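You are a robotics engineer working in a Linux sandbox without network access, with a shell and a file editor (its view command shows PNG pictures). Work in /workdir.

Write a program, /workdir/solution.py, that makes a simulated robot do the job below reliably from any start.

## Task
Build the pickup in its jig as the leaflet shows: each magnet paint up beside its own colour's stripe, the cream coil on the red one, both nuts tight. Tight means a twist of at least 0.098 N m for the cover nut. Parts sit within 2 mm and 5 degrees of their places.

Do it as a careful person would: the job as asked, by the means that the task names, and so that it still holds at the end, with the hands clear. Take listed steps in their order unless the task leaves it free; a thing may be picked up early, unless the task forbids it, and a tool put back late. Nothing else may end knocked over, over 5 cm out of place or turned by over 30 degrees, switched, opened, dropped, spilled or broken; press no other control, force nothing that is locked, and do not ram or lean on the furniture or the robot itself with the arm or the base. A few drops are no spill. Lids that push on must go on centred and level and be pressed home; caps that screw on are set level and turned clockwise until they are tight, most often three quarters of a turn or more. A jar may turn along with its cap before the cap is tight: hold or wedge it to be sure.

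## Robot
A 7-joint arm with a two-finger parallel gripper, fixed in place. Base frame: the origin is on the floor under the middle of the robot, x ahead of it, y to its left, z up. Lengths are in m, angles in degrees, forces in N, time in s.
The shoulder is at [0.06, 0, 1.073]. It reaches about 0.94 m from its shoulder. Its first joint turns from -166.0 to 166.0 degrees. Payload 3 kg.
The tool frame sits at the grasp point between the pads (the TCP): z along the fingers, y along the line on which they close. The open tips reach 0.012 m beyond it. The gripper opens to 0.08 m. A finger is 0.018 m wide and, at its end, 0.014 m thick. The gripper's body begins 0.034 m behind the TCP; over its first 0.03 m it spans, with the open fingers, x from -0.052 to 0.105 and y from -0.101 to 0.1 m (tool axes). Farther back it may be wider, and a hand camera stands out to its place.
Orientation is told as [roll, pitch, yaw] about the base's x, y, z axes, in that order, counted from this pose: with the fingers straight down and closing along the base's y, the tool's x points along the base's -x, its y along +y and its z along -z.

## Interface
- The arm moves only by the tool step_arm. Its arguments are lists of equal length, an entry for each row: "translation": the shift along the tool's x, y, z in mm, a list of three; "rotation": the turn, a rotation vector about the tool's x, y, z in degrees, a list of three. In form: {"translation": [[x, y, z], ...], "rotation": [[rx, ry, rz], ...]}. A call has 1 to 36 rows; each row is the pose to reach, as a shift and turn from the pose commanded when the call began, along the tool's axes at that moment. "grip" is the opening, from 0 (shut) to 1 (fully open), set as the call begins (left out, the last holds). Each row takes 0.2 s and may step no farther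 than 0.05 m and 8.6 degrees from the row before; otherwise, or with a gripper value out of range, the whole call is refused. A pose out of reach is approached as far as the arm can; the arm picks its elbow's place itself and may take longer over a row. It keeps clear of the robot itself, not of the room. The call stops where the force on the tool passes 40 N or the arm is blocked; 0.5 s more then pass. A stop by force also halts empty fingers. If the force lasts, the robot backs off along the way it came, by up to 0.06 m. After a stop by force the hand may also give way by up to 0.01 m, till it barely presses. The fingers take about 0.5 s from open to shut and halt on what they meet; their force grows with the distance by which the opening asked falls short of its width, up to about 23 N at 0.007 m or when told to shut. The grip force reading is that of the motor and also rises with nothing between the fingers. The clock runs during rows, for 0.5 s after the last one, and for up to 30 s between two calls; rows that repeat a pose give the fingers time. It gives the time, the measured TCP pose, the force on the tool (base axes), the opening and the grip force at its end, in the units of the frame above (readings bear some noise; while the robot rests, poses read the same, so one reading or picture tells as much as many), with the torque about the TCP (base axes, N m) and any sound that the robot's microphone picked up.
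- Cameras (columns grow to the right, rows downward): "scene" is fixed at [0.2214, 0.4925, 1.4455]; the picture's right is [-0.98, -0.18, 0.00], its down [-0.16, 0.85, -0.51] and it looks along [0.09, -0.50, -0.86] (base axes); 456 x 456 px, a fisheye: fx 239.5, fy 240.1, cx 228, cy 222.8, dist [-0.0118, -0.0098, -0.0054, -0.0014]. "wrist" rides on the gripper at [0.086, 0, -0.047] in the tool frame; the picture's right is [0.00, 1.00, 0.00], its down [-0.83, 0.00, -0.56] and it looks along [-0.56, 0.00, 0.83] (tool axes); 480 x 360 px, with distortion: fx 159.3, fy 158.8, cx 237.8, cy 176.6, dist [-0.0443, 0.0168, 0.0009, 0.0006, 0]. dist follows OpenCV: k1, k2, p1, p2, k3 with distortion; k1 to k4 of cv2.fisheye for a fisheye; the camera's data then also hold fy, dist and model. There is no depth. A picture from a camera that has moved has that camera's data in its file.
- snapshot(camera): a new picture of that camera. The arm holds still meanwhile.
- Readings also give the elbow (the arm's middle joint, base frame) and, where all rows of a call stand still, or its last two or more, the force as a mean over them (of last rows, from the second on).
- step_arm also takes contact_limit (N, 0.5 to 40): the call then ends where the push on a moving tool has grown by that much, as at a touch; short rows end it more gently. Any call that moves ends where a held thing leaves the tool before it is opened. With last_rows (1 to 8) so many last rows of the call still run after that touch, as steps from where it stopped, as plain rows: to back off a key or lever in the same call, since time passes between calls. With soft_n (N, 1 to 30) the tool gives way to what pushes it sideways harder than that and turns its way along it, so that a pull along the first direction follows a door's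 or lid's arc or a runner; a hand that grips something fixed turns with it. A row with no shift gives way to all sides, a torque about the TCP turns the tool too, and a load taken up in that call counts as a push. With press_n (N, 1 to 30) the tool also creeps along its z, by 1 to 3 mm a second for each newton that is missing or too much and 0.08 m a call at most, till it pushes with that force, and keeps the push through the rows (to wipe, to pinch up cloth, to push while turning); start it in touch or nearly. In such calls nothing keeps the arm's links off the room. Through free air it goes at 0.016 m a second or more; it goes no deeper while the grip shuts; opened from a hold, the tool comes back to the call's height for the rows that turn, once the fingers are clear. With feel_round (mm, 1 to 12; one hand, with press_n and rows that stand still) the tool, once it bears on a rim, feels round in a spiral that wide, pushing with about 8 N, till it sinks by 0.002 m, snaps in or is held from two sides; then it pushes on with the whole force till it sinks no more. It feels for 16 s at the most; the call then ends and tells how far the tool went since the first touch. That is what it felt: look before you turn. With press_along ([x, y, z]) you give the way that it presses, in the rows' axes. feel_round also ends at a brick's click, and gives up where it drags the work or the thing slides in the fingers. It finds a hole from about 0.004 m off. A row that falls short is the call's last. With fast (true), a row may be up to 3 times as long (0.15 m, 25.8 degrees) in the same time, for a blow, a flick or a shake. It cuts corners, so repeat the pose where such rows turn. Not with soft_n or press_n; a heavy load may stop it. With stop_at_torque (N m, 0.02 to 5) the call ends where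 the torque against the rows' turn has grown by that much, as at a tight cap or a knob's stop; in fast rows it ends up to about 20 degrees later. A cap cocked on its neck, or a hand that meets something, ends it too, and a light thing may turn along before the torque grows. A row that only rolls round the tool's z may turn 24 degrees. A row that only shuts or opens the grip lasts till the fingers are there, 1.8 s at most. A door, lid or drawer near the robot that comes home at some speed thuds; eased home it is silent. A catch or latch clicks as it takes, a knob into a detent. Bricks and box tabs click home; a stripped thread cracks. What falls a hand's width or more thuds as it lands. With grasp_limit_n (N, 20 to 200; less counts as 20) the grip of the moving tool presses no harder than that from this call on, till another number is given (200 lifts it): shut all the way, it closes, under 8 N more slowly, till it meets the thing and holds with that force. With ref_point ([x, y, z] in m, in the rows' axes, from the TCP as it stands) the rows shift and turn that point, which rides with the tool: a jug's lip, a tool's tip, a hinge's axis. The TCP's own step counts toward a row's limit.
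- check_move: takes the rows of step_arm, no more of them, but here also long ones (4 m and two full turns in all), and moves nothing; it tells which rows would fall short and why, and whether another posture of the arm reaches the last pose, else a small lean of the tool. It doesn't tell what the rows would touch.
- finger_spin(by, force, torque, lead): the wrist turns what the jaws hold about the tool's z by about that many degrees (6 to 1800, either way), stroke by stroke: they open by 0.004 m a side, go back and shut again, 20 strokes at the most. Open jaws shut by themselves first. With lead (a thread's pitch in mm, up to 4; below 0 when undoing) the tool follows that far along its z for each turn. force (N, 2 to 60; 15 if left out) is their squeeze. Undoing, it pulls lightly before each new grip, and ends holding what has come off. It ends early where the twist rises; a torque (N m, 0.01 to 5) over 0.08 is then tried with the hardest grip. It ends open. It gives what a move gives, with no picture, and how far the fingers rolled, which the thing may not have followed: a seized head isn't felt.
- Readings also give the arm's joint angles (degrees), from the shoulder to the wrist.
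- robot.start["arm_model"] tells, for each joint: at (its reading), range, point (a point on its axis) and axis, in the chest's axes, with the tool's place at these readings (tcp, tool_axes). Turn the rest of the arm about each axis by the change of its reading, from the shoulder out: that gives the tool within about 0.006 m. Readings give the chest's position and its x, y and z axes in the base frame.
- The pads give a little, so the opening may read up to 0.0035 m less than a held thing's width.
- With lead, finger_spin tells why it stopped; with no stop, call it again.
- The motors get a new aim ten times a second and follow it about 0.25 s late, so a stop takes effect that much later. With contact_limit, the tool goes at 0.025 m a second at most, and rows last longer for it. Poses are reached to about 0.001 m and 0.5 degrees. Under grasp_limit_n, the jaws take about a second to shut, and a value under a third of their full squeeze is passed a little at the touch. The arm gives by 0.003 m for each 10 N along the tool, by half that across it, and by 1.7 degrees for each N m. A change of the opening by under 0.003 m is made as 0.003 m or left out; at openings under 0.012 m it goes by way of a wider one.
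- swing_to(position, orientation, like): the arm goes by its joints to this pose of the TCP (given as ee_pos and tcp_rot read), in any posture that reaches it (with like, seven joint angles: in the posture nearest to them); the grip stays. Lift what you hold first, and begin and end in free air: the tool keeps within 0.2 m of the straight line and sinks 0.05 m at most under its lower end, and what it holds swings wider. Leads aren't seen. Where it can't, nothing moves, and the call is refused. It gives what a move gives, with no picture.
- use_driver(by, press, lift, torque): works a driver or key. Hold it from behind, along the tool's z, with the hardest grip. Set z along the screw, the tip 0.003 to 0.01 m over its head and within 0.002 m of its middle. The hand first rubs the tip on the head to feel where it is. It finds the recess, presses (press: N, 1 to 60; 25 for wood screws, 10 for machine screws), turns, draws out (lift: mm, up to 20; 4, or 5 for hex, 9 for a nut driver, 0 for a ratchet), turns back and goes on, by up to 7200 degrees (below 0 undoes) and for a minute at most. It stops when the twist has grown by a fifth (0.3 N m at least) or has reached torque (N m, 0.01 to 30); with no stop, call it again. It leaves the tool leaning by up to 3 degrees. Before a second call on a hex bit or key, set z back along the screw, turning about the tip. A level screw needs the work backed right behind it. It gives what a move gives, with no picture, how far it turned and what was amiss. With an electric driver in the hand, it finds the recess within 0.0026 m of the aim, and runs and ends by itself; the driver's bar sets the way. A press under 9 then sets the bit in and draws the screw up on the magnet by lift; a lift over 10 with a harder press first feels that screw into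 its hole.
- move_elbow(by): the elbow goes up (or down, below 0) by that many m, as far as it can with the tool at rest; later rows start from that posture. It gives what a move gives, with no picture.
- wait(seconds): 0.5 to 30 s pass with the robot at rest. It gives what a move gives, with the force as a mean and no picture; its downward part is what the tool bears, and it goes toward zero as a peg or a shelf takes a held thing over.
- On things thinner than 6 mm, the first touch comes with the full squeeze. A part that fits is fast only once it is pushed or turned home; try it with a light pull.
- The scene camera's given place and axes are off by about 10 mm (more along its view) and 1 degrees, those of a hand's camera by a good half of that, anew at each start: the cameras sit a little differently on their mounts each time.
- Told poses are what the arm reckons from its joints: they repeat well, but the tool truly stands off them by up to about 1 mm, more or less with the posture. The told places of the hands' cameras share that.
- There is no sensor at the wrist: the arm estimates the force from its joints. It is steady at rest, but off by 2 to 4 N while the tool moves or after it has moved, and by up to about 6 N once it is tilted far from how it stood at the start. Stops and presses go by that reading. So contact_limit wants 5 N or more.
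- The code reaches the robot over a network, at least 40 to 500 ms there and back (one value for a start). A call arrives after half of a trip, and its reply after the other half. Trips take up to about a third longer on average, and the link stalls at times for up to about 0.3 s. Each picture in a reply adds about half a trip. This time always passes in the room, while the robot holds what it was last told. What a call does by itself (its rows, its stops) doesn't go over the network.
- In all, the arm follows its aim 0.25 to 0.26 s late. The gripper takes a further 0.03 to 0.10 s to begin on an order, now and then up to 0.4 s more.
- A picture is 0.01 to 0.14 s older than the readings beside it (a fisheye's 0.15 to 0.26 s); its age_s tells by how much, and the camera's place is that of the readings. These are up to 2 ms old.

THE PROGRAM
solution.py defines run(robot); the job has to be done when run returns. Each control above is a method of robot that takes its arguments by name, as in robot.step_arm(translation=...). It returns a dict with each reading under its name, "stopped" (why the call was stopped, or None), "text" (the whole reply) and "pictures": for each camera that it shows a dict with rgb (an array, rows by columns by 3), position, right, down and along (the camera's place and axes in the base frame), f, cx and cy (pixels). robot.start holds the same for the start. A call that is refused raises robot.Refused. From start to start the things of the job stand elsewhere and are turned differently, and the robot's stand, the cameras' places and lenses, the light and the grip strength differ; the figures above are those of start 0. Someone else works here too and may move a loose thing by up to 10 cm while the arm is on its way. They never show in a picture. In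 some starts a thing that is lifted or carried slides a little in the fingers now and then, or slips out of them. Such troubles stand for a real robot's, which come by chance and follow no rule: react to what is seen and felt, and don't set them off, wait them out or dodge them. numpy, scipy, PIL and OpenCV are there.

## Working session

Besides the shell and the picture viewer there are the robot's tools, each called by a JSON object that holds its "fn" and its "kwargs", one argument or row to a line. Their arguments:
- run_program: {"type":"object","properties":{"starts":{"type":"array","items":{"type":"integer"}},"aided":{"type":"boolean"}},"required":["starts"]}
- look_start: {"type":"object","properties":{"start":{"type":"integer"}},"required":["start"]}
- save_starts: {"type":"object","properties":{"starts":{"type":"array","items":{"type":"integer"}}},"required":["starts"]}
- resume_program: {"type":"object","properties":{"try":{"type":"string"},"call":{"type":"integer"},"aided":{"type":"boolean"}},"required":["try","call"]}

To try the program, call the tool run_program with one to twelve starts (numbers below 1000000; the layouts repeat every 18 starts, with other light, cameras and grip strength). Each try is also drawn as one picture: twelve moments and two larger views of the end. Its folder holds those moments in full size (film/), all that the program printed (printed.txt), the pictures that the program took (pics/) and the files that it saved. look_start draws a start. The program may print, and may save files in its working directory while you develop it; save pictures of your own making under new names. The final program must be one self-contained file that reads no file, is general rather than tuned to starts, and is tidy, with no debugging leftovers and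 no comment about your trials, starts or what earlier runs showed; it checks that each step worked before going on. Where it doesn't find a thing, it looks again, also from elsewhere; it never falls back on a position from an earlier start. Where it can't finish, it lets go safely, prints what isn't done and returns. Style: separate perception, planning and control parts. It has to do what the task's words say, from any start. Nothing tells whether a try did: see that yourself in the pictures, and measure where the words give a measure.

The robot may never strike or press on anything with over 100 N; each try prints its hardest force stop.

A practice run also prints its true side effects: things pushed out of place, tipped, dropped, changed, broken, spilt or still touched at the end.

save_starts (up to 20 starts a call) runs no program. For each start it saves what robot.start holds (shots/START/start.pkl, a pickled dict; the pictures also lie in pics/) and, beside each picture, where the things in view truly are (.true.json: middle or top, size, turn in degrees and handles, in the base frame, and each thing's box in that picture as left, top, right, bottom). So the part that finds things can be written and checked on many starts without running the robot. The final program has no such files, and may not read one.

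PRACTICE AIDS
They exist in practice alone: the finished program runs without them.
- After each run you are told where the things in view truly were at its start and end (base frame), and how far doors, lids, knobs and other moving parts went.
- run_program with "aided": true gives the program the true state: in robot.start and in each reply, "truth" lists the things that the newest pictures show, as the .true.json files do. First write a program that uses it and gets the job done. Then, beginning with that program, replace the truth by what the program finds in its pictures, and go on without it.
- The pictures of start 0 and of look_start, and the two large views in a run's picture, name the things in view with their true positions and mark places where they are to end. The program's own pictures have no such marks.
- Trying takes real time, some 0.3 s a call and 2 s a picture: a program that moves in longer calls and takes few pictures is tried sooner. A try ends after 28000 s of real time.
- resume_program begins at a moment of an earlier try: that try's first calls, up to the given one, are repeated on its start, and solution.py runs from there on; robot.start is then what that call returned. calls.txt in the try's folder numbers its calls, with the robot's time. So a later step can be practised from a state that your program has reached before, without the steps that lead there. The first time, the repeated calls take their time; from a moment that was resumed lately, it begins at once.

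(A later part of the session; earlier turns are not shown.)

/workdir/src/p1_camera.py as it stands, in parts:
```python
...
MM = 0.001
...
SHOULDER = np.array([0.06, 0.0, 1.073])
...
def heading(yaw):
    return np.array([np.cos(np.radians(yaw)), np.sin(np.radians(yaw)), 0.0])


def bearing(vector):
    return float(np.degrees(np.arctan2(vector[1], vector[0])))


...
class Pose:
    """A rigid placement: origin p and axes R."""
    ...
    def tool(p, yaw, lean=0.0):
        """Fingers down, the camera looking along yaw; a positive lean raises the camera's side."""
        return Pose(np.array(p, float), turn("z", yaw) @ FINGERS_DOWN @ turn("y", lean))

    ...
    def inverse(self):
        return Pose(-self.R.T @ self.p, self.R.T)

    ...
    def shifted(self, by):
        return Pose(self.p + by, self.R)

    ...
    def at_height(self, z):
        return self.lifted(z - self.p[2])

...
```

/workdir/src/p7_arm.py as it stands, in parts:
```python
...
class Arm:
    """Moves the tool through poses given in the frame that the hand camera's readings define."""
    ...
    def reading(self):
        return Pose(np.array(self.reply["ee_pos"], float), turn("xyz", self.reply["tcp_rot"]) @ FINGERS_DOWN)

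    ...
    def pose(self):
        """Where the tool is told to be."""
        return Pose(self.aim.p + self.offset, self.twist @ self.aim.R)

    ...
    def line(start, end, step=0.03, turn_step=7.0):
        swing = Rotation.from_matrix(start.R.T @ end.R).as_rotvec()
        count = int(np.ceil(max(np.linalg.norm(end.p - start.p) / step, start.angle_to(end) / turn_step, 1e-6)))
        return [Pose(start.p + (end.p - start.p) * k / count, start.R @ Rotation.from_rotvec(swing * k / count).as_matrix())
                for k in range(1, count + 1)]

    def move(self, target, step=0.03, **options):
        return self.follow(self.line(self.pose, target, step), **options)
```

```bash
cd /workdir && ls runs/010_start12 runs/010_start12/pics; python3 - <<'EOF'
import cv2,glob,numpy as np
fs=sorted(glob.glob('runs/010_start12/pics/*wrist.png'))
ims=[cv2.rotate(cv2.imread(f),cv2.ROTATE_180) for f in fs[:2]]
cv2.imwrite('v/a.png',cv2.resize(np.hstack(ims),None,fx=2,fy=2,interpolation=cv2.INTER_CUBIC))
EOF
```

```text
runs/010_start12:
calls.txt
film
film.png
pics
printed.txt
solution.py

runs/010_start12/pics:
000_scene.json
000_scene.png
000_wrist.json
000_wrist.png
004_wrist.json
004_wrist.png
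006_wrist.json
006_wrist.png
009_wrist.json
009_wrist.png
011_wrist.json
011_wrist.png
014_wrist.json
014_wrist.png
017_wrist.json
017_wrist.png
```

View /workdir/v/a.png

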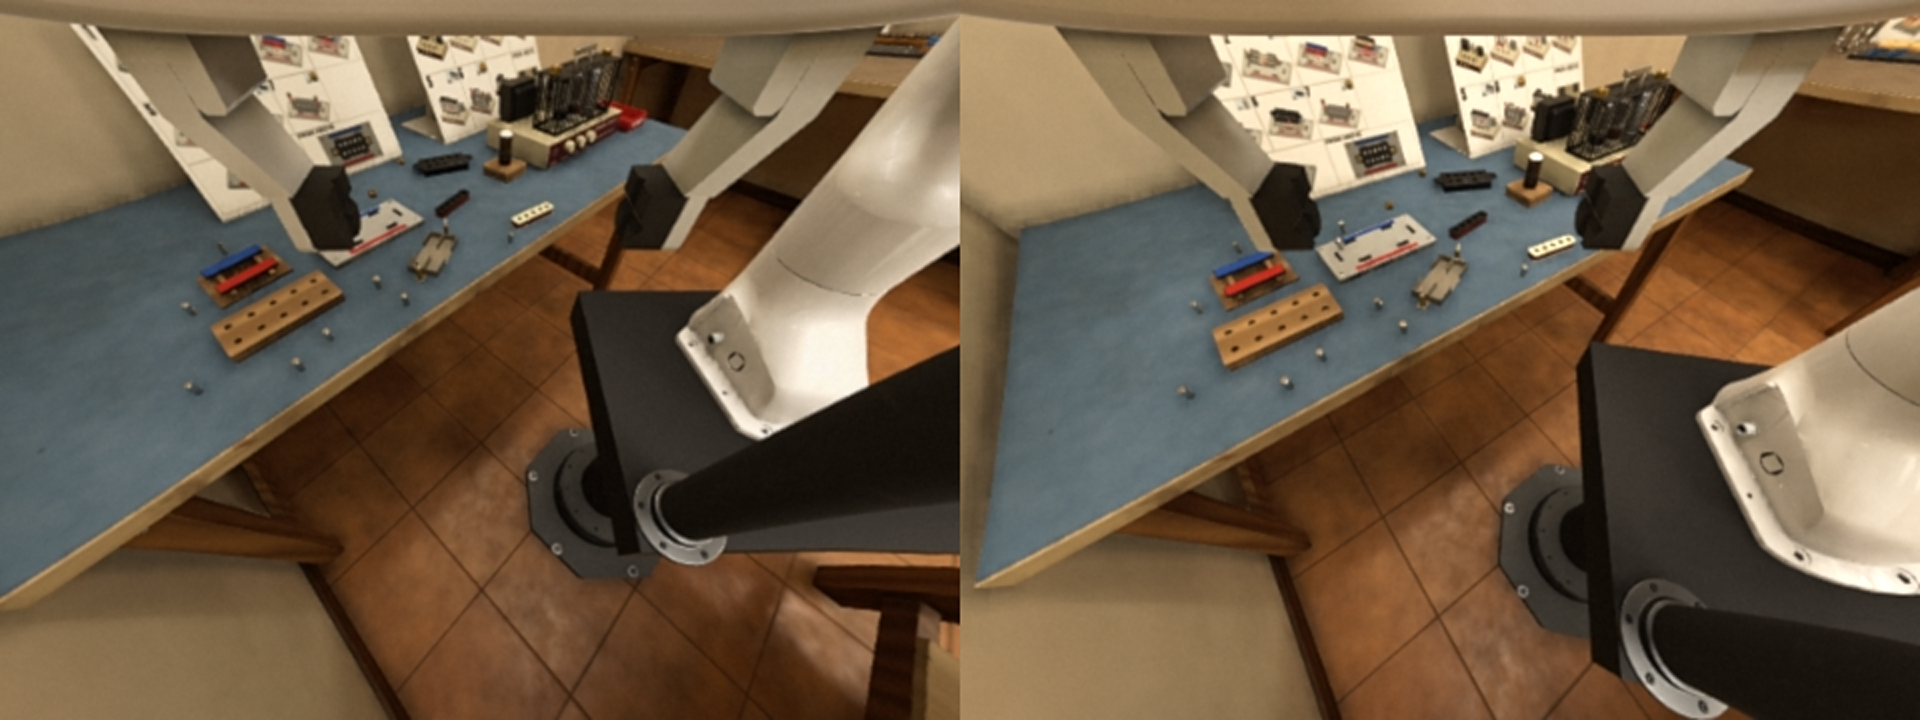

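```bash
cd /workdir && cat runs/010_start12/calls.txt | cut -c1-600; python3 - <<'EOF'
import pickle
for s in range(18):
    d=pickle.load(open(f'shots/{s}/start.pkl','rb'))
    print(s,d['ee_pos'],d['tcp_rot'],[k for k in d if 'joint' in k], d.get('joint_angles',d.get('joints')))
print(d.keys()); print(d['arm_model'])
EOF
```

```text
1 3.5 s step_arm
2 6.0 s step_arm
3 6.5 s snapshot
4 9.9 s step_arm
5 10.3 s snapshot
6 13.5 s step_arm
7 14.0 s snapshot
8 18.1 s step_arm
9 18.8 s snapshot
10 22.1 s step_arm
11 22.6 s snapshot
12 25.4 s step_arm
13 25.9 s snapshot
0 [-0.0548, 0.4071, 1.0002] [0.0, 0.0, 0.0] ['joint angles'] None
1 [0.2561, 0.4257, 1.0081] [0.0, 0.0, 0.0] ['joint angles'] None
2 [0.422, 0.3386, 0.9954] [0.0, -0.1, 0.0] ['joint angles'] None
3 [0.4114, 0.2602, 1.0289] [0.0, 0.0, 0.0] ['joint angles'] None
4 [0.3482, 0.4219, 1.0419] [0.0, 0.0, 0.0] ['joint angles'] None
5 [0.478, 0.122, 1.002] [0.0, 0.0, 0.0] ['joint angles'] None
6 [0.1563, 0.4423, 1.0737] [-0.1, 0.0, -0.1] ['joint angles'] None
7 [0.1377, 0.5145, 1.0849] [0.1, -0.1, 0.0] ['joint angles'] None
8 [0.4629, 0.1465, 0.9975] [0.0, 0.0, 0.1] ['joint angles'] None
9 [0.3794, 0.3033, 1.0283] [0.1, -0.1, 0.1] ['joint angles'] None
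10 [0.4323, 0.2192, 1.0206] [-0.1, 0.0, -0.1] ['joint angles'] None
11 [0.4457, 0.2478, 1.0026] [0.0, 0.0, -0.1] ['joint angles'] None
12 [-0.1286, 0.3644, 1.0415] [0.1, 0.0, 0.0] ['joint angles'] None
13 [0.1697, 0.3699, 1.0538] [0.0, 0.0, 0.0] ['joint angles'] None
14 [0.2303, 0.3735, 1.0571] [-0.2, -0.1, 0.1] ['joint angles'] None
15 [0.0558, 0.3701, 1.0617] [0.0, 0.1, -0.2] ['joint angles'] None
16 [0.1185, 0.5055, 1.0873] [0.0, 0.0, 0.0] ['joint angles'] None
17 [0.4558, -0.0657, 0.9932] [0.0, -0.1, -0.1] ['joint angles'] None
dict_keys(['stopped', 'text', 'time_s', 'ee_pos', 'tcp_rot', 'ft_force', 'wrist_torque', 'finger_gap', 'grip_force', 'joint angles', 'elbow', 'chest position', 'chest axes', 'pictures', 'arm_model'])
{'at': [-5.91, -19.22, -3.55, 151.67, -1.6, 47.45, -8.12], 'range': [[-164.0, 164.0], [-99.0, 99.0], [-164.0, 164.0], [6.0, 174.0], [-164.0, 164.0], [-33.0, 179.0], [-209.0, 119.0]], 'point': [[0.06, 0.0, 0.0], [0.06, 0.0, 0.0], [-0.0435, 0.0107, 0.2984], [0.0333, -0.0024, 0.3255], [0.3685, -0.053, 0.1271], [0.3685, -0.053, 0.1271], [0.4557, -0.0655, 0.0202]], 'axis': [[0.0, 0.0, 1.0], [0.103, 0.9947, 0.0], [-0.3275, 0.0339, 0.9443], [0.161, 0.9867, 0.0204], [0.7301, -0.1052, -0.6752], [0.1423, 0.9898, -0.0002], [0.0015, -0.0005, -1.0]], 'slides': [False, False, False, False, False, False, False], 'tcp': [0.4559, -0.0656, -0.0798], 'tool_axes': [[-1.0, 0.001, -0.0015], [0.001, 1.0, -0.0004], [0.0015, -0.0005, -1.0]]}
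```

```bash
cd /workdir && python3 - <<'EOF'
import pickle
for s in range(18):
    d=pickle.load(open(f'shots/{s}/start.pkl','rb'))
    print(s,d['joint angles'],d['elbow'])
EOF
cat > /tmp/x.py <<'EOF'

def run(robot):
    np.set_printoptions(suppress=True, precision=4, linewidth=200)
    arm = Arm(robot)
    print(arm.move(arm.pose.at_height(1.05)), arm.reply['text'])
    g = np.array([0.31, 0.59, 0.752]); yaw = bearing(g - SHOULDER)
    t = Pose.tool(g - 0.1 * heading(yaw), yaw).at_height(1.05)
    rows = [arm.aim.inverse() @ a for a in arm.line(arm.pose, t)]
    print(robot.check_move(translation=[(row.p / MM).tolist() for row in rows], rotation=[Rotation.from_matrix(row.R).as_rotvec(degrees=True).tolist() for row in rows]))
    print(arm.move(t), arm.reply['text'])
    r = robot.swing_to(position=t.p.tolist(), orientation=[0, 0, yaw]); print(r['text'])
EOF
cat src/p1_camera.py src/p2_view.py src/p3_edges.py src/p4_jig.py src/p7_arm.py /tmp/x.py > solution.py
```

```text
0 [74.3, -18.6, 31.5, 147.1, 12.6, 49.5, 96.1] [0.009, -0.021, 1.3949]
1 [64.9, -8.8, 0.4, 138.7, 0.1, 50.1, 65.2] [0.0739, 0.0299, 1.398]
2 [42.9, -3.3, 0.3, 134.5, 0.0, 48.7, 43.1] [0.107, 0.0439, 1.393]
3 [36.3, -16.0, 0.3, 142.8, 0.1, 53.3, 36.5] [0.0531, -0.004, 1.3989]
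4 [54.9, -4.4, 0.7, 128.2, 0.1, 56.1, 55.6] [0.0928, 0.048, 1.394]
5 [16.2, -13.9, 0.1, 145.1, 0.0, 48.9, 16.2] [0.0641, 0.001, 1.3999]
6 [76.6, -16.3, 1.1, 136.0, 0.3, 60.4, 77.5] [0.056, -0.009, 1.3989]
7 [78.1, -5.3, 3.2, 122.7, 0.3, 62.5, 81.2] [0.066, 0.053, 1.395]
8 [20.0, -14.7, 0.0, 146.6, 0.0, 48.1, 19.8] [0.06, 0.0001, 1.3999]
9 [42.9, -15.4, 0.6, 142.3, 0.2, 53.0, 43.3] [0.056, -0.003, 1.4001]
10 [29.2, -16.2, 1.3, 144.2, 0.4, 52.0, 30.3] [0.0509, -0.003, 1.3989]
11 [32.7, -10.0, 0.0, 140.9, 0.0, 49.2, 32.8] [0.0819, 0.0138, 1.399]
12 [52.3, -44.3, 59.2, 143.5, 40.0, 68.7, 85.5] [-0.1123, -0.107, 1.3289]
13 [71.9, -27.5, 1.5, 149.0, 0.8, 58.5, 72.8] [0.0351, -0.068, 1.391]
14 [64.4, -22.9, 1.1, 144.7, 0.4, 58.4, 65.1] [0.038, -0.042, 1.396]
15 [71.3, -32.7, 18.1, 150.4, 11.1, 61.5, 81.5] [0.0019, -0.0909, 1.381]
16 [76.5, -7.3, 6.7, 124.5, 1.0, 62.8, 82.6] [0.0598, 0.042, 1.397]
17 [-5.9, -19.2, -3.6, 151.7, -1.6, 47.4, -8.1] [0.033, -0.0021, 1.3982]
```

{"fn": "run_program", "kwargs": {
  "starts": [12],
  "aided": true
}}

```text
start 12: the program crashed; ended at 5 s after 4 calls; force stops 0; side effects: none; picture: runs/011_start12/film.png
truly, at the start (base frame, m): baseplate middle [0.249, 0.449, 0.758], turned -17.0 degrees; red magnet middle [0.185, 0.738, 0.757], turned -42.0 degrees; cream coil middle [0.365, 0.269, 0.747], turned -52.0 degrees; blue magnet middle [0.22, 0.779, 0.757], turned -42.0 degrees; black coil middle [0.411, 0.425, 0.747], turned -34.0 degrees; pole piece middle [0.066, 0.579, 0.75], turned -60.0 degrees; pole piece middle [-0.019, 0.727, 0.75], turned 35.0 degrees; pole piece middle [0.29, 0.317, 0.75], turned -155.0 degrees; pole piece middle [0.266, 0.824, 0.75], turned 78.0 degrees; pole piece middle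 [0.133, 0.482, 0.75], turned -72.0 degrees; pole piece middle [0.119, 0.805, 0.75], turned -171.0 degrees; pole piece middle [0.017, 0.605, 0.75], turned 160.0 degrees; pickup cover middle [0.577, 0.455, 0.748], turned 110.0 degrees
truly, at the end (base frame, m): baseplate middle [0.249, 0.449, 0.758], turned -17.0 degrees; red magnet middle [0.185, 0.738, 0.757], turned -42.0 degrees; cream coil middle [0.365, 0.269, 0.747], turned -52.0 degrees; blue magnet middle [0.22, 0.779, 0.757], turned -42.0 degrees; black coil middle [0.411, 0.425, 0.747], turned -34.0 degrees; pole piece middle [0.066, 0.579, 0.75], turned -60.0 degrees; pole piece middle [-0.019, 0.727, 0.75], turned 35.0 degrees; pole piece middle [0.29, 0.317, 0.75], turned -155.0 degrees; pole piece middle [0.119, 0.805, 0.75], turned -171.0 degrees; pole piece middle [0.017, 0.605, 0.75], turned 160.0 degrees; pickup cover middle [0.577, 0.455, 0.748], turned 110.0 degrees; pole holder middle [0.112, 0.663, 0.748], turned -45.0 degrees
0, 'tilt': 0, 'foot_top_z': [0.754, 0.76]}, {'name': 'black coil', 'centre': [0.411, 0.425, 0.747], 'size': [0.096, 0.023, 0.014], 'yaw': -34.0, 'tilt': 0, 'foot_top_z': [0.74, 0.754]}, {'name': 'pole piece', 'centre': [0.066, 0.579, 0.75], 'size': [0.01, 0.01, 0.02], 'yaw': -60.0, 'tilt': 0, 'foot_top_z': [0.74, 0.76]}, {'name': 'pole piece', 'centre': [-0.019, 0.727, 0.75], 'size': [0.01, 0.01, 0.02], 'yaw': 35.0, 'tilt': 0, 'foot_top_z': [0.74, 0.76]}, {'name': 'pole piece', 'centre': [0.29, 0.317, 0.75], 'size': [0.01, 0.01, 0.02], 'yaw': -155.0, 'tilt': 0, 'foot_top_z': [0.74, 0.76]}, {'name': 'pole piece', 'centre': [0.266, 0.824, 0.75], 'size': [0.01, 0.01, 0.02], 'yaw': 78.0, 'tilt': 0, 'foot_top_z': [0.74, 0.76]}, {'name': 'pole piece', 'centre': [0.133, 0.482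, 0.75], 'size': [0.01, 0.01, 0.02], 'yaw': -72.0, 'tilt': 0, 'foot_top_z': [0.74, 0.76]}, {'name': 'pole piece', 'centre': [0.119, 0.805, 0.75], 'size': [0.01, 0.01, 0.02], 'yaw': -171.0, 'tilt': 0, 'foot_top_z': [0.74, 0.76]}, {'name': 'pole piece', 'centre': [0.017, 0.605, 0.75], 'size': [0.01, 0.01, 0.02], 'yaw': 160.0, 'tilt': 0, 'foot_top_z': [0.74, 0.76]}, {'name': 'pickup cover', 'centre': [0.577, 0.455, 0.748], 'size': [0.142, 0.058, 0.016], 'yaw': 110.0, 'tilt': 0, 'foot_top_z': [0.74, 0.756]}], 'pictures': {}}
False time_s: 4.3
ee_pos: [-0.0622, 0.3861, 1.0495]
tcp_rot: [-0.1, 0.3, 11.1]
ft_force: [0.1, 2.4, -2.1]
wrist_torque: [-0.24, -0.11, 0.13]
finger_gap: 0.08
grip_force: 0.1
joint angles: [19.8, -82.7, 63.5, 139.6, 64.9, 101.2, 45.0]
elbow: [-0.2549, -0.0352, 1.1501]
out of reach, approached as far as the arm can: row 3 (row 3: the arm would meet the robot's body; short by 0.02 m and 3.0 degrees)
joints allow a turn about the tool's z of: [70.0, -10.0]
chest position: [0.0001, 0.0001, 1.073]
chest axes: [[1.0, -0.0001, 0.0], [0.0001, 1.0, 0.0001], [0.0, -0.0001, 1.0]]
Traceback (most recent call last):
  File "solution.py", line 467, in run
    r = robot.swing_to(position=t.p.tolist(), orientation=[0, 0, yaw]); print(r['text'])
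Refused: it found no way there; nothing moved
```

```bash
cd /workdir && cut -c1-700 runs/011_start12/printed.txt; ls runs/011_start12/film
```

```text
True time_s: 1.0
ee_pos: [-0.1287, 0.3643, 1.0497]
tcp_rot: [0.1, 0.0, 0.1]
ft_force: [0.3, -1.1, -1.5]
wrist_torque: [-0.03, 0.02, 0.13]
finger_gap: 0.08
grip_force: 0.0
joint angles: [52.5, -44.7, 58.2, 142.8, 39.4, 69.8, 85.6]
elbow: [-0.112, -0.1089, 1.3279]
joints allow a turn about the tool's z of: [50.0, -10.0]
chest position: [0.0001, 0.0001, 1.073]
chest axes: [[1.0, 0.0, 0.0], [0.0, 1.0, 0.0], [0.0, 0.0, 1.0]]
{'stopped': None, 'text': "would fall short: row 3, 4, 5, 6, 7, 8, 9, 10, 11, 12, 13, 14 (row 3: the arm would meet the robot's body; short by 0.02 m and 3.0 degrees; another posture of the arm reaches the last pose)", 'would fall short': "row 3, 4, 5, 6, 7, 8, 9, 10, 11, 12, 13, 14 (row 3: the arm would meet the robot's body; short by 0.02 m and 3.0 degrees; another posture of the arm reaches the last pose)", 'truth': [{'name': 'baseplate', 'centre': [0.249, 0.449, 0.758], 'size': [0.136, 0.053, 0.036], 'yaw': -17.0, 'tilt': 0, 'foot_top_z': [0.74, 0.776]}, {'name': 'red magnet', 'centre': [0.185, 0.738, 0.757], 'size': [0.096, 0.022, 0.006], 'yaw': -42.0, 'tilt': 0, 'foot_top_z': [0.754, 0
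False time_s: 4.3
ee_pos: [-0.0622, 0.3861, 1.0495]
tcp_rot: [-0.1, 0.3, 11.1]
ft_force: [0.1, 2.4, -2.1]
wrist_torque: [-0.24, -0.11, 0.13]
finger_gap: 0.08
grip_force: 0.1
joint angles: [19.8, -82.7, 63.5, 139.6, 64.9, 101.2, 45.0]
elbow: [-0.2549, -0.0352, 1.1501]
out of reach, approached as far as the arm can: row 3 (row 3: the arm would meet the robot's body; short by 0.02 m and 3.0 degrees)
joints allow a turn about the tool's z of: [70.0, -10.0]
chest position: [0.0001, 0.0001, 1.073]
chest axes: [[1.0, -0.0001, 0.0], [0.0001, 1.0, 0.0001], [0.0, -0.0001, 1.0]]
Traceback (most recent call last):
  File "solution.py", line 467, in run
    r = robot.swing_to(position=t.p.tolist(), orientation=[0, 0, yaw]); print(r['text'])
Refused: it found no way there; nothing moved
00_0s.png
01_0s.png
02_0s.png
03_0s.png
04_0s.png
05_0s.png
06_5s.png
07_5s.png
08_5s.png
09_5s.png
10_5s.png
11_5s.png
```

View /workdir/runs/011_start12/film.png

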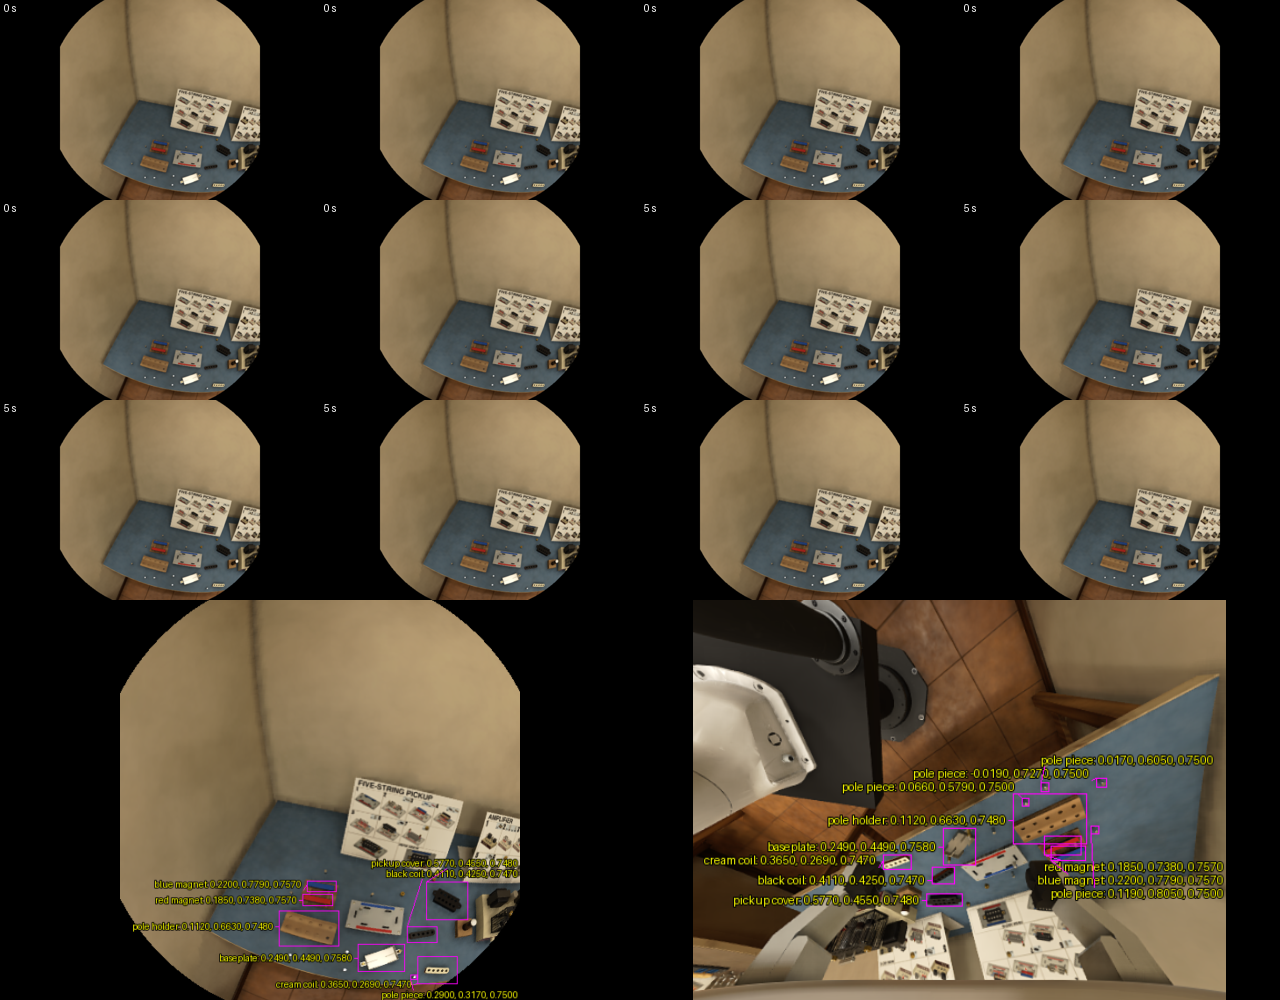

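```bash
cd /workdir && cat > /tmp/x.py <<'EOF'

def brief(r): return ' | '.join(l for l in r['text'].split('\n') if not l.startswith(('chest','ft_','wrist_t','grip_','finger_','truth')))[:500]
def run(robot):
    np.set_printoptions(suppress=True, precision=4, linewidth=200)
    arm = Arm(robot)
    g = np.array([0.31, 0.59, 0.752]); yaw = bearing(g - SHOULDER)
    t = Pose.tool(g - 0.1 * heading(yaw), yaw).at_height(1.05)
    b = bearing(arm.pose.p - SHOULDER)
    try:
        r = robot.swing_to(position=t.p.tolist(), orientation=[0, 0, yaw], like=[yaw, 0, 0, 125, 0, 60, 0]); print('A', brief(r))
        return
    except robot.Refused as e: print('A', e)
    try:
        r = robot.swing_to(position=(SHOULDER + 0.48 * heading(b)).tolist(), orientation=[0, 0, b], like=[b, 0, 0, 125, 0, 60, 0]); print('B', brief(r))
    except robot.Refused as e: print('B', e)
    r = robot.move_elbow(by=0.2); print(brief(r))
    try:
        r = robot.swing_to(position=t.p.tolist(), orientation=[0, 0, yaw], like=[yaw, 0, 0, 125, 0, 60, 0]); print('A', brief(r))
        return
    except robot.Refused as e: print('A', e)
EOF
cat src/p1_camera.py src/p2_view.py src/p3_edges.py src/p4_jig.py src/p7_arm.py /tmp/x.py > solution.py
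```

```text
(no output)
```

{"fn": "run_program", "kwargs": {
  "starts": [12,15],
  "aided": true
}}

```text
start 12: the program ran to its end; ended at 3 s after 4 calls; force stops 0; side effects: none; picture: runs/012_start12/film.png
truly, at the start (base frame, m): baseplate middle [0.249, 0.449, 0.758], turned -17.0 degrees; red magnet middle [0.185, 0.738, 0.757], turned -42.0 degrees; cream coil middle [0.365, 0.269, 0.747], turned -52.0 degrees; blue magnet middle [0.22, 0.779, 0.757], turned -42.0 degrees; black coil middle [0.411, 0.425, 0.747], turned -34.0 degrees; pole piece middle [0.066, 0.579, 0.75], turned -60.0 degrees; pole piece middle [-0.019, 0.727, 0.75], turned 35.0 degrees; pole piece middle [0.29, 0.317, 0.75], turned -155.0 degrees; pole piece middle [0.266, 0.824, 0.75], turned 78.0 degrees; pole piece middle [0.133, 0.482, 0.75], turned -72.0 degrees; pole piece middle [0.119, 0.805, 0.75], turned -171.0 degrees; pole piece middle [0.017, 0.605, 0.75], turned 160.0 degrees; pickup cover middle [0.577, 0.455, 0.748], turned 110.0 degrees
truly, at the end (base frame, m): baseplate middle [0.249, 0.449, 0.758], turned -17.0 degrees; red magnet middle [0.185, 0.738, 0.757], turned -42.0 degrees; cream coil middle [0.365, 0.269, 0.747], turned -52.0 degrees; blue magnet middle [0.22, 0.779, 0.757], turned -42.0 degrees; black coil middle [0.411, 0.425, 0.747], turned -34.0 degrees; pole piece middle [0.066, 0.579, 0.75], turned -60.0 degrees; pole piece middle [-0.019, 0.727, 0.75], turned 35.0 degrees; pole piece middle [0.29, 0.317, 0.75], turned -155.0 degrees; pole piece middle [0.266, 0.824, 0.75], turned 78.0 degrees; pole piece middle [0.133, 0.482, 0.75], turned -72.0 degrees; pole piece middle [0.119, 0.805, 0.75], turned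 -171.0 degrees; pole piece middle [0.017, 0.605, 0.75], turned 160.0 degrees; pickup cover middle [0.577, 0.455, 0.748], turned 110.0 degrees
A it found no way there; nothing moved
B it found no way there; nothing moved
time_s: 2.2 | ee_pos: [-0.1287, 0.3643, 1.0415] | tcp_rot: [0.1, 0.0, 0.1] | joint angles: [52.3, -44.3, 59.2, 143.5, 40.0, 68.7, 85.5] | elbow: [-0.1123, -0.107, 1.3289] | out of reach, approached as far as the arm can: row 1
A it found no way there; nothing moved

start 15: the program ran to its end; ended at 3 s after 1 calls; force stops 0; side effects: none; picture: runs/012_start15/film.png
truly, at the start (base frame, m): baseplate middle [0.384, 0.325, 0.758], turned 139.0 degrees; red magnet middle [0.432, 0.583, 0.757], turned -48.0 degrees; cream coil middle [0.584, 0.176, 0.747], turned 8.0 degrees; blue magnet middle [0.471, 0.619, 0.757], turned -48.0 degrees; black coil middle [0.516, 0.27, 0.747], turned -11.0 degrees; pole piece middle [0.14, 0.468, 0.75], turned -122.0 degrees; pickup cover middle [0.655, 0.271, 0.748], turned -48.0 degrees; pole holder middle [0.289, 0.486, 0.748], turned -45.0 degrees
truly, at the end (base frame, m): baseplate middle [0.384, 0.325, 0.758], turned 139.0 degrees; red magnet middle [0.432, 0.583, 0.757], turned -48.0 degrees; cream coil middle [0.584, 0.176, 0.747], turned 8.0 degrees; blue magnet middle [0.471, 0.619, 0.757], turned -48.0 degrees; black coil middle [0.516, 0.27, 0.747], turned -11.0 degrees; pole piece middle [0.488, 0.353, 0.762], turned -154.0 degrees; pole piece middle [0.14, 0.468, 0.75], turned -122.0 degrees; pole piece middle [0.216, 0.416, 0.75], turned 91.0 degrees; pole piece middle [0.278, 0.522, 0.76], turned -94.0 degrees; pole piece middle [0.282, 0.336, 0.75], turned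 -82.0 degrees; pole piece middle [0.392, 0.398, 0.75], turned 35.0 degrees; pole piece middle [0.496, 0.427, 0.762], turned -80.0 degrees; pole piece middle [0.301, 0.386, 0.75], turned 151.0 degrees; pole piece middle [0.344, 0.551, 0.75], turned -51.0 degrees; pickup cover middle [0.655, 0.271, 0.748], turned -48.0 degrees; cover nut middle [0.704, 0.43, 0.745], turned -105.0 degrees
A time_s: 2.8 | ee_pos: [0.2716, 0.498, 1.0496] | tcp_rot: [0.1, 0.2, 66.9] | joint angles: [65.9, 0.2, 1.0, 121.5, 0.1, 58.5, -0.1] | elbow: [0.093, 0.0769, 1.3892]
```

```bash
cd /workdir && python3 - <<'EOF'
import pickle,numpy as np,cv2
np.set_printoptions(suppress=True,precision=3)
ims=[]
for s in range(18):
    d=pickle.load(open(f'shots/{s}/start.pkl','rb'))
    c=d['pictures']['scene']
    print(s,np.array(c['position']),np.array(c['along']), d['ee_pos'])
    if s in (0,12,15,13): ims.append(cv2.rotate(d['pictures']['wrist']['rgb'][...,::-1],cv2.ROTATE_180))
cv2.imwrite('v/a.png',cv2.resize(np.vstack([np.hstack(ims[:2]),np.hstack(ims[2:])]),None,fx=1.4,fy=1.4))
d=pickle.load(open('shots/12/start.pkl','rb')); c=d['pictures']['wrist']
for px in [(138,100),(0,140),(190,213),(170,83)]:
    x=(px[0]-c['cx'])/c['f']; y=(px[1]-c['cy'])/c['fy']
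    r=np.array(c['along'])+x*np.array(c['right'])+y*np.array(c['down'])
    print(px,[np.array(c['position'])+r*(z-c['position'][2])/r[2] for z in (0.74,0.9)])
EOF
```

```text
0 [0.221 0.492 1.446] [ 0.093 -0.498 -0.862] [-0.0548, 0.4071, 1.0002]
1 [ 0.395 -0.642  1.296] [-0.309  0.535 -0.786] [0.2561, 0.4257, 1.0081]
2 [ 0.216 -0.64   1.288] [-0.259  0.675 -0.691] [0.422, 0.3386, 0.9954]
3 [0.409 0.488 1.295] [ 0.593 -0.777 -0.214] [0.4114, 0.2602, 1.0289]
4 [0.224 0.644 1.285] [ 0.232 -0.399 -0.887] [0.3482, 0.4219, 1.0419]
5 [0.233 0.651 1.292] [ 0.885  0.069 -0.46 ] [0.478, 0.122, 1.002]
6 [ 0.405 -0.493  1.446] [ 0.363  0.469 -0.805] [0.1563, 0.4423, 1.0737]
7 [ 0.393 -0.498  1.455] [-0.485  0.135 -0.864] [0.1377, 0.5145, 1.0849]
8 [0.402 0.488 1.45 ] [ 0.154 -0.798 -0.583] [0.4629, 0.1465, 0.9975]
9 [ 0.406 -0.638  1.3  ] [ 0.38   0.769 -0.515] [0.3794, 0.3033, 1.0283]
10 [ 0.228 -0.645  1.446] [ 0.505  0.354 -0.787] [0.4323, 0.2192, 1.0206]
11 [ 0.411 -0.642  1.452] [ 0.728  0.517 -0.45 ] [0.4457, 0.2478, 1.0026]
12 [0.056 0.51  1.448] [ 0.361  0.669 -0.649] [-0.1286, 0.3644, 1.0415]
13 [0.225 0.497 1.284] [ 0.354 -0.212 -0.911] [0.1697, 0.3699, 1.0538]
14 [ 0.398 -0.486  1.294] [-0.164  0.947 -0.275] [0.2303, 0.3735, 1.0571]
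15 [0.406 0.645 1.295] [ 0.384 -0.358 -0.851] [0.0558, 0.3701, 1.0617]
16 [ 0.41  -0.494  1.448] [ 0.648  0.394 -0.652] [0.1185, 0.5055, 1.0873]
17 [0.228 0.645 1.446] [ 0.51  -0.325 -0.797] [0.4558, -0.0657, 0.9932]
(138, 100) [array([-0.162,  0.166,  0.74 ]), array([-0.185,  0.258,  0.9  ])]
(0, 140) [array([-0.078, -0.179,  0.74 ]), array([-0.14 ,  0.071,  0.9  ])]
(190, 213) [array([0.162, 0.215, 0.74 ]), array([-0.01 ,  0.284,  0.9  ])]
(170, 83) [array([-0.191,  0.237,  0.74 ]), array([-0.201,  0.296,  0.9  ])]
```

View /workdir/v/a.png

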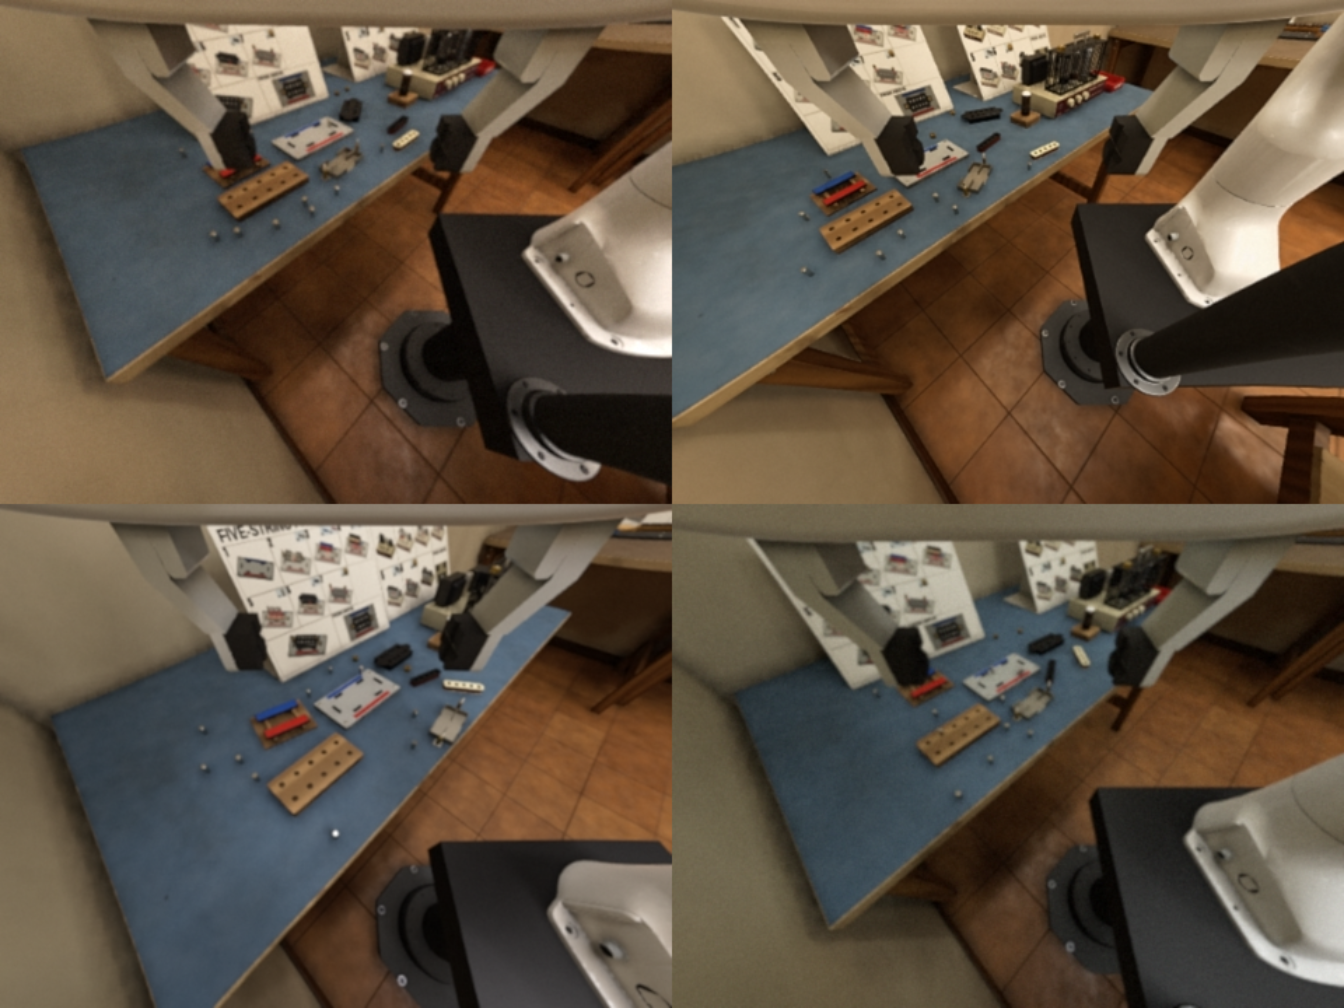

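```bash
cd /workdir && cat > /tmp/x.py <<'EOF'

def brief(r): return ' | '.join(l for l in r['text'].split('\n') if not l.startswith(('chest','ft_','wrist_t','grip_','finger_','truth')))[:500]
def run(robot):
    np.set_printoptions(suppress=True, precision=4, linewidth=200)
    arm = Arm(robot)
    g = np.array([0.31, 0.59, 0.752]); yaw = bearing(g - SHOULDER)
    b = bearing(arm.pose.p - SHOULDER)
    def check(way):
        poses = []; last = arm.pose
        for w in way: poses += arm.line(last, w, 0.048, 8.4); last = w
        rows = [arm.aim.inverse() @ a for a in poses]
        return len(rows), robot.check_move(translation=[(row.p / MM).tolist() for row in rows], rotation=[Rotation.from_matrix(row.R).as_rotvec(degrees=True).tolist() for row in rows])['text']
    for z in (1.1, 1.05, 1.0, 0.95, 0.9, 0.85):
        t = Pose.tool(g - 0.1 * heading(yaw), yaw).at_height(z)
        print(z, 'straight', check([arm.pose.at_height(z), t]))
        print(z, 'out', check([arm.pose.at_height(z), arm.pose.at_height(z).shifted(0.1 * heading(b)), t]))
        print(z, 'turn', check([Pose.tool(arm.pose.p, 60).at_height(z), t]))
        print(z, 'noturn', check([arm.pose.at_height(z), Pose.tool(t.p, 0), t]))
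EOF
cat src/p1_camera.py src/p2_view.py src/p3_edges.py src/p4_jig.py src/p7_arm.py /tmp/x.py > solution.py
```

```text
(no output)
```

{"fn": "run_program", "kwargs": {
  "starts": [12],
  "aided": true
}}

```text
start 12: the program ran to its end; ended at 12 s after 24 calls; force stops 0; side effects: none; picture: runs/013_start12/film.png
truly, at the start (base frame, m): baseplate middle [0.249, 0.449, 0.758], turned -17.0 degrees; red magnet middle [0.185, 0.738, 0.757], turned -42.0 degrees; cream coil middle [0.365, 0.269, 0.747], turned -52.0 degrees; blue magnet middle [0.22, 0.779, 0.757], turned -42.0 degrees; black coil middle [0.411, 0.425, 0.747], turned -34.0 degrees; pole piece middle [0.066, 0.579, 0.75], turned -60.0 degrees; pole piece middle [-0.019, 0.727, 0.75], turned 35.0 degrees; pole piece middle [0.29, 0.317, 0.75], turned -155.0 degrees; pole piece middle [0.266, 0.824, 0.75], turned 78.0 degrees; pole piece middle [0.133, 0.482, 0.75], turned -72.0 degrees; pole piece middle [0.119, 0.805, 0.75], turned -171.0 degrees; pole piece middle [0.017, 0.605, 0.75], turned 160.0 degrees; pickup cover middle [0.577, 0.455, 0.748], turned 110.0 degrees
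truly, at the end (base frame, m): baseplate middle [0.249, 0.449, 0.758], turned -17.0 degrees; red magnet middle [0.185, 0.738, 0.757], turned -42.0 degrees; cream coil middle [0.365, 0.269, 0.747], turned -52.0 degrees; blue magnet middle [0.22, 0.779, 0.757], turned -42.0 degrees; black coil middle [0.411, 0.425, 0.747], turned -34.0 degrees; pole piece middle [0.066, 0.579, 0.75], turned -60.0 degrees; pole piece middle [-0.019, 0.727, 0.75], turned 35.0 degrees; pole piece middle [0.29, 0.317, 0.75], turned -155.0 degrees; pole piece middle [0.266, 0.824, 0.75], turned 78.0 degrees; pole piece middle [0.133, 0.482, 0.75], turned -72.0 degrees; pole piece middle [0.119, 0.805, 0.75], turned -171.0 degrees; pole piece middle [0.017, 0.605, 0.75], turned 160.0 degrees; pickup cover middle [0.577, 0.455, 0.748], turned 110.0 degrees
e arm reaches the last pose)")
0.95 straight (11, "would fall short: row 4, 5, 6, 7, 8, 9, 10, 11 (row 4: the arm would meet the robot's body; short by 0.023 m and 4.0 degrees; another posture of the arm reaches the last pose)")
0.95 out (15, "would fall short: row 9, 10, 11, 12, 13, 14, 15 (row 9: the arm would meet the robot's body; short by 0.045 m and 7.0 degrees; another posture of the arm reaches the last pose)")
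0.95 turn (17, "would fall short: row 10, 11, 12, 13, 14, 15, 16, 17 (row 10: the arm would meet the robot's body; short by 0.023 m and 0.0 degrees; another posture of the arm reaches the last pose)")
0.95 noturn (19, "would fall short: row 4, 5, 6, 7, 8, 9, 10, 11, 12, 13, 14, 15, 16, 17, 18, 19 (row 4: the arm would meet the robot's body; short by 0.022 m and 0.0 degrees; another posture of the arm reaches the last pose)")
0.9 straight (12, "would fall short: row 5, 6, 7, 8, 9, 10, 11, 12 (row 5: the arm would meet the robot's body; short by 0.023 m and 4.0 degrees; another posture of the arm reaches the last pose)")
0.9 out (16, "would fall short: row 10, 11, 12, 13, 14, 15, 16 (row 10: the arm would meet the robot's body; short by 0.043 m and 6.0 degrees; another posture of the arm reaches the last pose)")
0.9 turn (17, "would fall short: row 10, 11, 12, 13, 14, 15, 16, 17 (row 10: the arm would meet the robot's body; short by 0.022 m and 0.0 degrees; another posture of the arm reaches the last pose)")
0.9 noturn (20, "would fall short: row 5, 6, 7, 8, 9, 10, 11, 12, 13, 14, 15, 16, 17, 18, 19, 20 (row 5: the arm would meet the robot's body; short by 0.022 m and 0.0 degrees; another posture of the arm reaches the last pose)")
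0.85 straight (13, "would fall short: row 6, 7, 8, 9, 10, 11, 12, 13 (row 6: the arm would meet the robot's body; short by 0.022 m and 3.0 degrees; another posture of the arm reaches the last pose)")
0.85 out (17, "would fall short: row 11, 12, 13, 14, 15, 16, 17 (row 11: the arm would meet the robot's body; short by 0.045 m and 7.0 degrees; another posture of the arm reaches the last pose)")
0.85 turn (17, "would fall short: row 10, 11, 12, 13, 14, 15, 16, 17 (row 10: the arm would meet the robot's body; short by 0.023 m and 0.0 degrees; another posture of the arm reaches the last pose)")
0.85 noturn (21, "would fall short: row 6, 7, 8, 9, 10, 11, 12, 13, 14, 15, 16, 17, 18, 19, 20, 21 (row 6: the arm would meet the robot's body; short by 0.022 m and 0.0 degrees; another posture of the arm reaches the last pose)")
```

```bash
cd /workdir && cut -c1-260 runs/013_start12/printed.txt
```

```text
1.1 straight (11, "would fall short: row 4, 5, 6, 7, 8, 9, 10, 11 (row 4: the arm would meet the robot's body; short by 0.035 m and 6.0 degrees; another posture of the arm reaches the last pose)")
1.1 out (15, "would fall short: row 8, 9, 10, 11, 12, 13, 14, 15 (row 8: the arm would meet the robot's body; short by 0.021 m and 3.0 degrees; another posture of the arm reaches the last pose)")
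1.1 turn (17, "would fall short: row 10, 11, 12, 13, 14, 15, 16, 17 (row 10: the arm would meet the robot's body; short by 0.035 m and 1.0 degrees; another posture of the arm reaches the last pose)")
1.1 noturn (19, "would fall short: row 4, 5, 6, 7, 8, 9, 10, 11, 12, 13, 14, 15, 16, 17, 18, 19 (row 4: the arm would meet the robot's body; short by 0.035 m and 0.0 degrees; another posture of the arm reaches the last pose)")
1.05 straight (10, "would fall short: row 3, 4, 5, 6, 7, 8, 9, 10 (row 3: the arm would meet the robot's body; short by 0.023 m and 4.0 degrees; another posture of the arm reaches the last pose)")
1.05 out (14, "would fall short: row 7, 9, 10, 11, 12, 13, 14 (row 7: the arm would meet the robot's body; short by 0.01 m and 1.0 degrees; another posture of the arm reaches the last pose)")
1.05 turn (17, "would fall short: row 10, 11, 12, 13, 14, 15, 16, 17 (row 10: the arm would meet the robot's body; short by 0.035 m and 1.0 degrees; another posture of the arm reaches the last pose)")
1.05 noturn (18, "would fall short: row 3, 4, 5, 6, 7, 8, 9, 10, 11, 12, 13, 14, 15, 16, 17, 18 (row 3: the arm would meet the robot's body; short by 0.023 m and 0.0 degrees; another posture of the arm reaches the last pose)")
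1.0 straight (10, "would fall short: row 3, 4, 5, 6, 7, 8, 9, 10 (row 3: the arm would meet the robot's body; short by 0.023 m and 4.0 degrees; another posture of the arm reaches the last pose)")
1.0 out (14, "would fall short: row 8, 9, 10, 11, 12, 13, 14 (row 8: the arm would meet the robot's body; short by 0.045 m and 7.0 degrees; another posture of the arm reaches the last pose)")
1.0 turn (17, "would fall short: row 10, 11, 12, 13, 14, 15, 16, 17 (row 10: the arm would meet the robot's body; short by 0.023 m and 0.0 degrees; another posture of the arm reaches the last pose)")
1.0 noturn (18, "would fall short: row 3, 4, 5, 6, 7, 8, 9, 10, 11, 12, 13, 14, 15, 16, 17, 18 (row 3: the arm would meet the robot's body; short by 0.023 m and 0.0 degrees; another posture of the arm reaches the last pose)")
0.95 straight (11, "would fall short: row 4, 5, 6, 7, 8, 9, 10, 11 (row 4: the arm would meet the robot's body; short by 0.023 m and 4.0 degrees; another posture of the arm reaches the last pose)")
0.95 out (15, "would fall short: row 9, 10, 11, 12, 13, 14, 15 (row 9: the arm would meet the robot's body; short by 0.045 m and 7.0 degrees; another posture of the arm reaches the last pose)")
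0.95 turn (17, "would fall short: row 10, 11, 12, 13, 14, 15, 16, 17 (row 10: the arm would meet the robot's body; short by 0.023 m and 0.0 degrees; another posture of the arm reaches the last pose)")
0.95 noturn (19, "would fall short: row 4, 5, 6, 7, 8, 9, 10, 11, 12, 13, 14, 15, 16, 17, 18, 19 (row 4: the arm would meet the robot's body; short by 0.022 m and 0.0 degrees; another posture of the arm reaches the last pose)")
0.9 straight (12, "would fall short: row 5, 6, 7, 8, 9, 10, 11, 12 (row 5: the arm would meet the robot's body; short by 0.023 m and 4.0 degrees; another posture of the arm reaches the last pose)")
0.9 out (16, "would fall short: row 10, 11, 12, 13, 14, 15, 16 (row 10: the arm would meet the robot's body; short by 0.043 m and 6.0 degrees; another posture of the arm reaches the last pose)")
0.9 turn (17, "would fall short: row 10, 11, 12, 13, 14, 15, 16, 17 (row 10: the arm would meet the robot's body; short by 0.022 m and 0.0 degrees; another posture of the arm reaches the last pose)")
0.9 noturn (20, "would fall short: row 5, 6, 7, 8, 9, 10, 11, 12, 13, 14, 15, 16, 17, 18, 19, 20 (row 5: the arm would meet the robot's body; short by 0.022 m and 0.0 degrees; another posture of the arm reaches the last pose)")
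0.85 straight (13, "would fall short: row 6, 7, 8, 9, 10, 11, 12, 13 (row 6: the arm would meet the robot's body; short by 0.022 m and 3.0 degrees; another posture of the arm reaches the last pose)")
0.85 out (17, "would fall short: row 11, 12, 13, 14, 15, 16, 17 (row 11: the arm would meet the robot's body; short by 0.045 m and 7.0 degrees; another posture of the arm reaches the last pose)")
0.85 turn (17, "would fall short: row 10, 11, 12, 13, 14, 15, 16, 17 (row 10: the arm would meet the robot's body; short by 0.023 m and 0.0 degrees; another posture of the arm reaches the last pose)")
0.85 noturn (21, "would fall short: row 6, 7, 8, 9, 10, 11, 12, 13, 14, 15, 16, 17, 18, 19, 20, 21 (row 6: the arm would meet the robot's body; short by 0.022 m and 0.0 degrees; another posture of the arm reaches the last pose)")
```

```bash
cd /workdir && cat > /tmp/x.py <<'EOF'

def brief(r): return ' | '.join(l for l in r['text'].split('\n') if not l.startswith(('chest','ft_','wrist_t','grip_','finger_','truth','time')))[:300]
def run(robot):
    np.set_printoptions(suppress=True, precision=4, linewidth=200)
    arm = Arm(robot)
    home = arm.pose
    def sw(name, p, yaw, like=None):
        try:
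            kw = dict(like=like) if like else {}
            r = robot.swing_to(position=list(map(float,p)), orientation=[0, 0, yaw], **kw); print(name, brief(r)); arm.reply = r; arm.aim = arm.reading(); return True
        except robot.Refused as e: print(name, e)
    arm.move(home.shifted([0.02,0,0])); print('+x', brief(arm.reply))
    arm.move(home); print('back', brief(arm.reply))
    arm.move(home.shifted([0,0.05,0])); print('+y', brief(arm.reply))
    arm.move(home.shifted([0,0.1,0])); print('+y', brief(arm.reply))
    arm.move(home.shifted([0,0.2,0])); print('+y', brief(arm.reply))
    r = robot.move_elbow(by=0.1); print('elbow', brief(r))
    arm.move(home.shifted([0,0.2,-0.1])); print('down', brief(arm.reply))
    r = robot.move_elbow(by=0.1); print('elbow', brief(r))
    sw('swing', [0.27,0.5,1.0], 67, [67, 0, 0, 125, 0, 60, 0])
    robot.snapshot(camera='scene')
EOF
cat src/p1_camera.py src/p2_view.py src/p3_edges.py src/p4_jig.py src/p7_arm.py /tmp/x.py > solution.py
```

```text
(no output)
```

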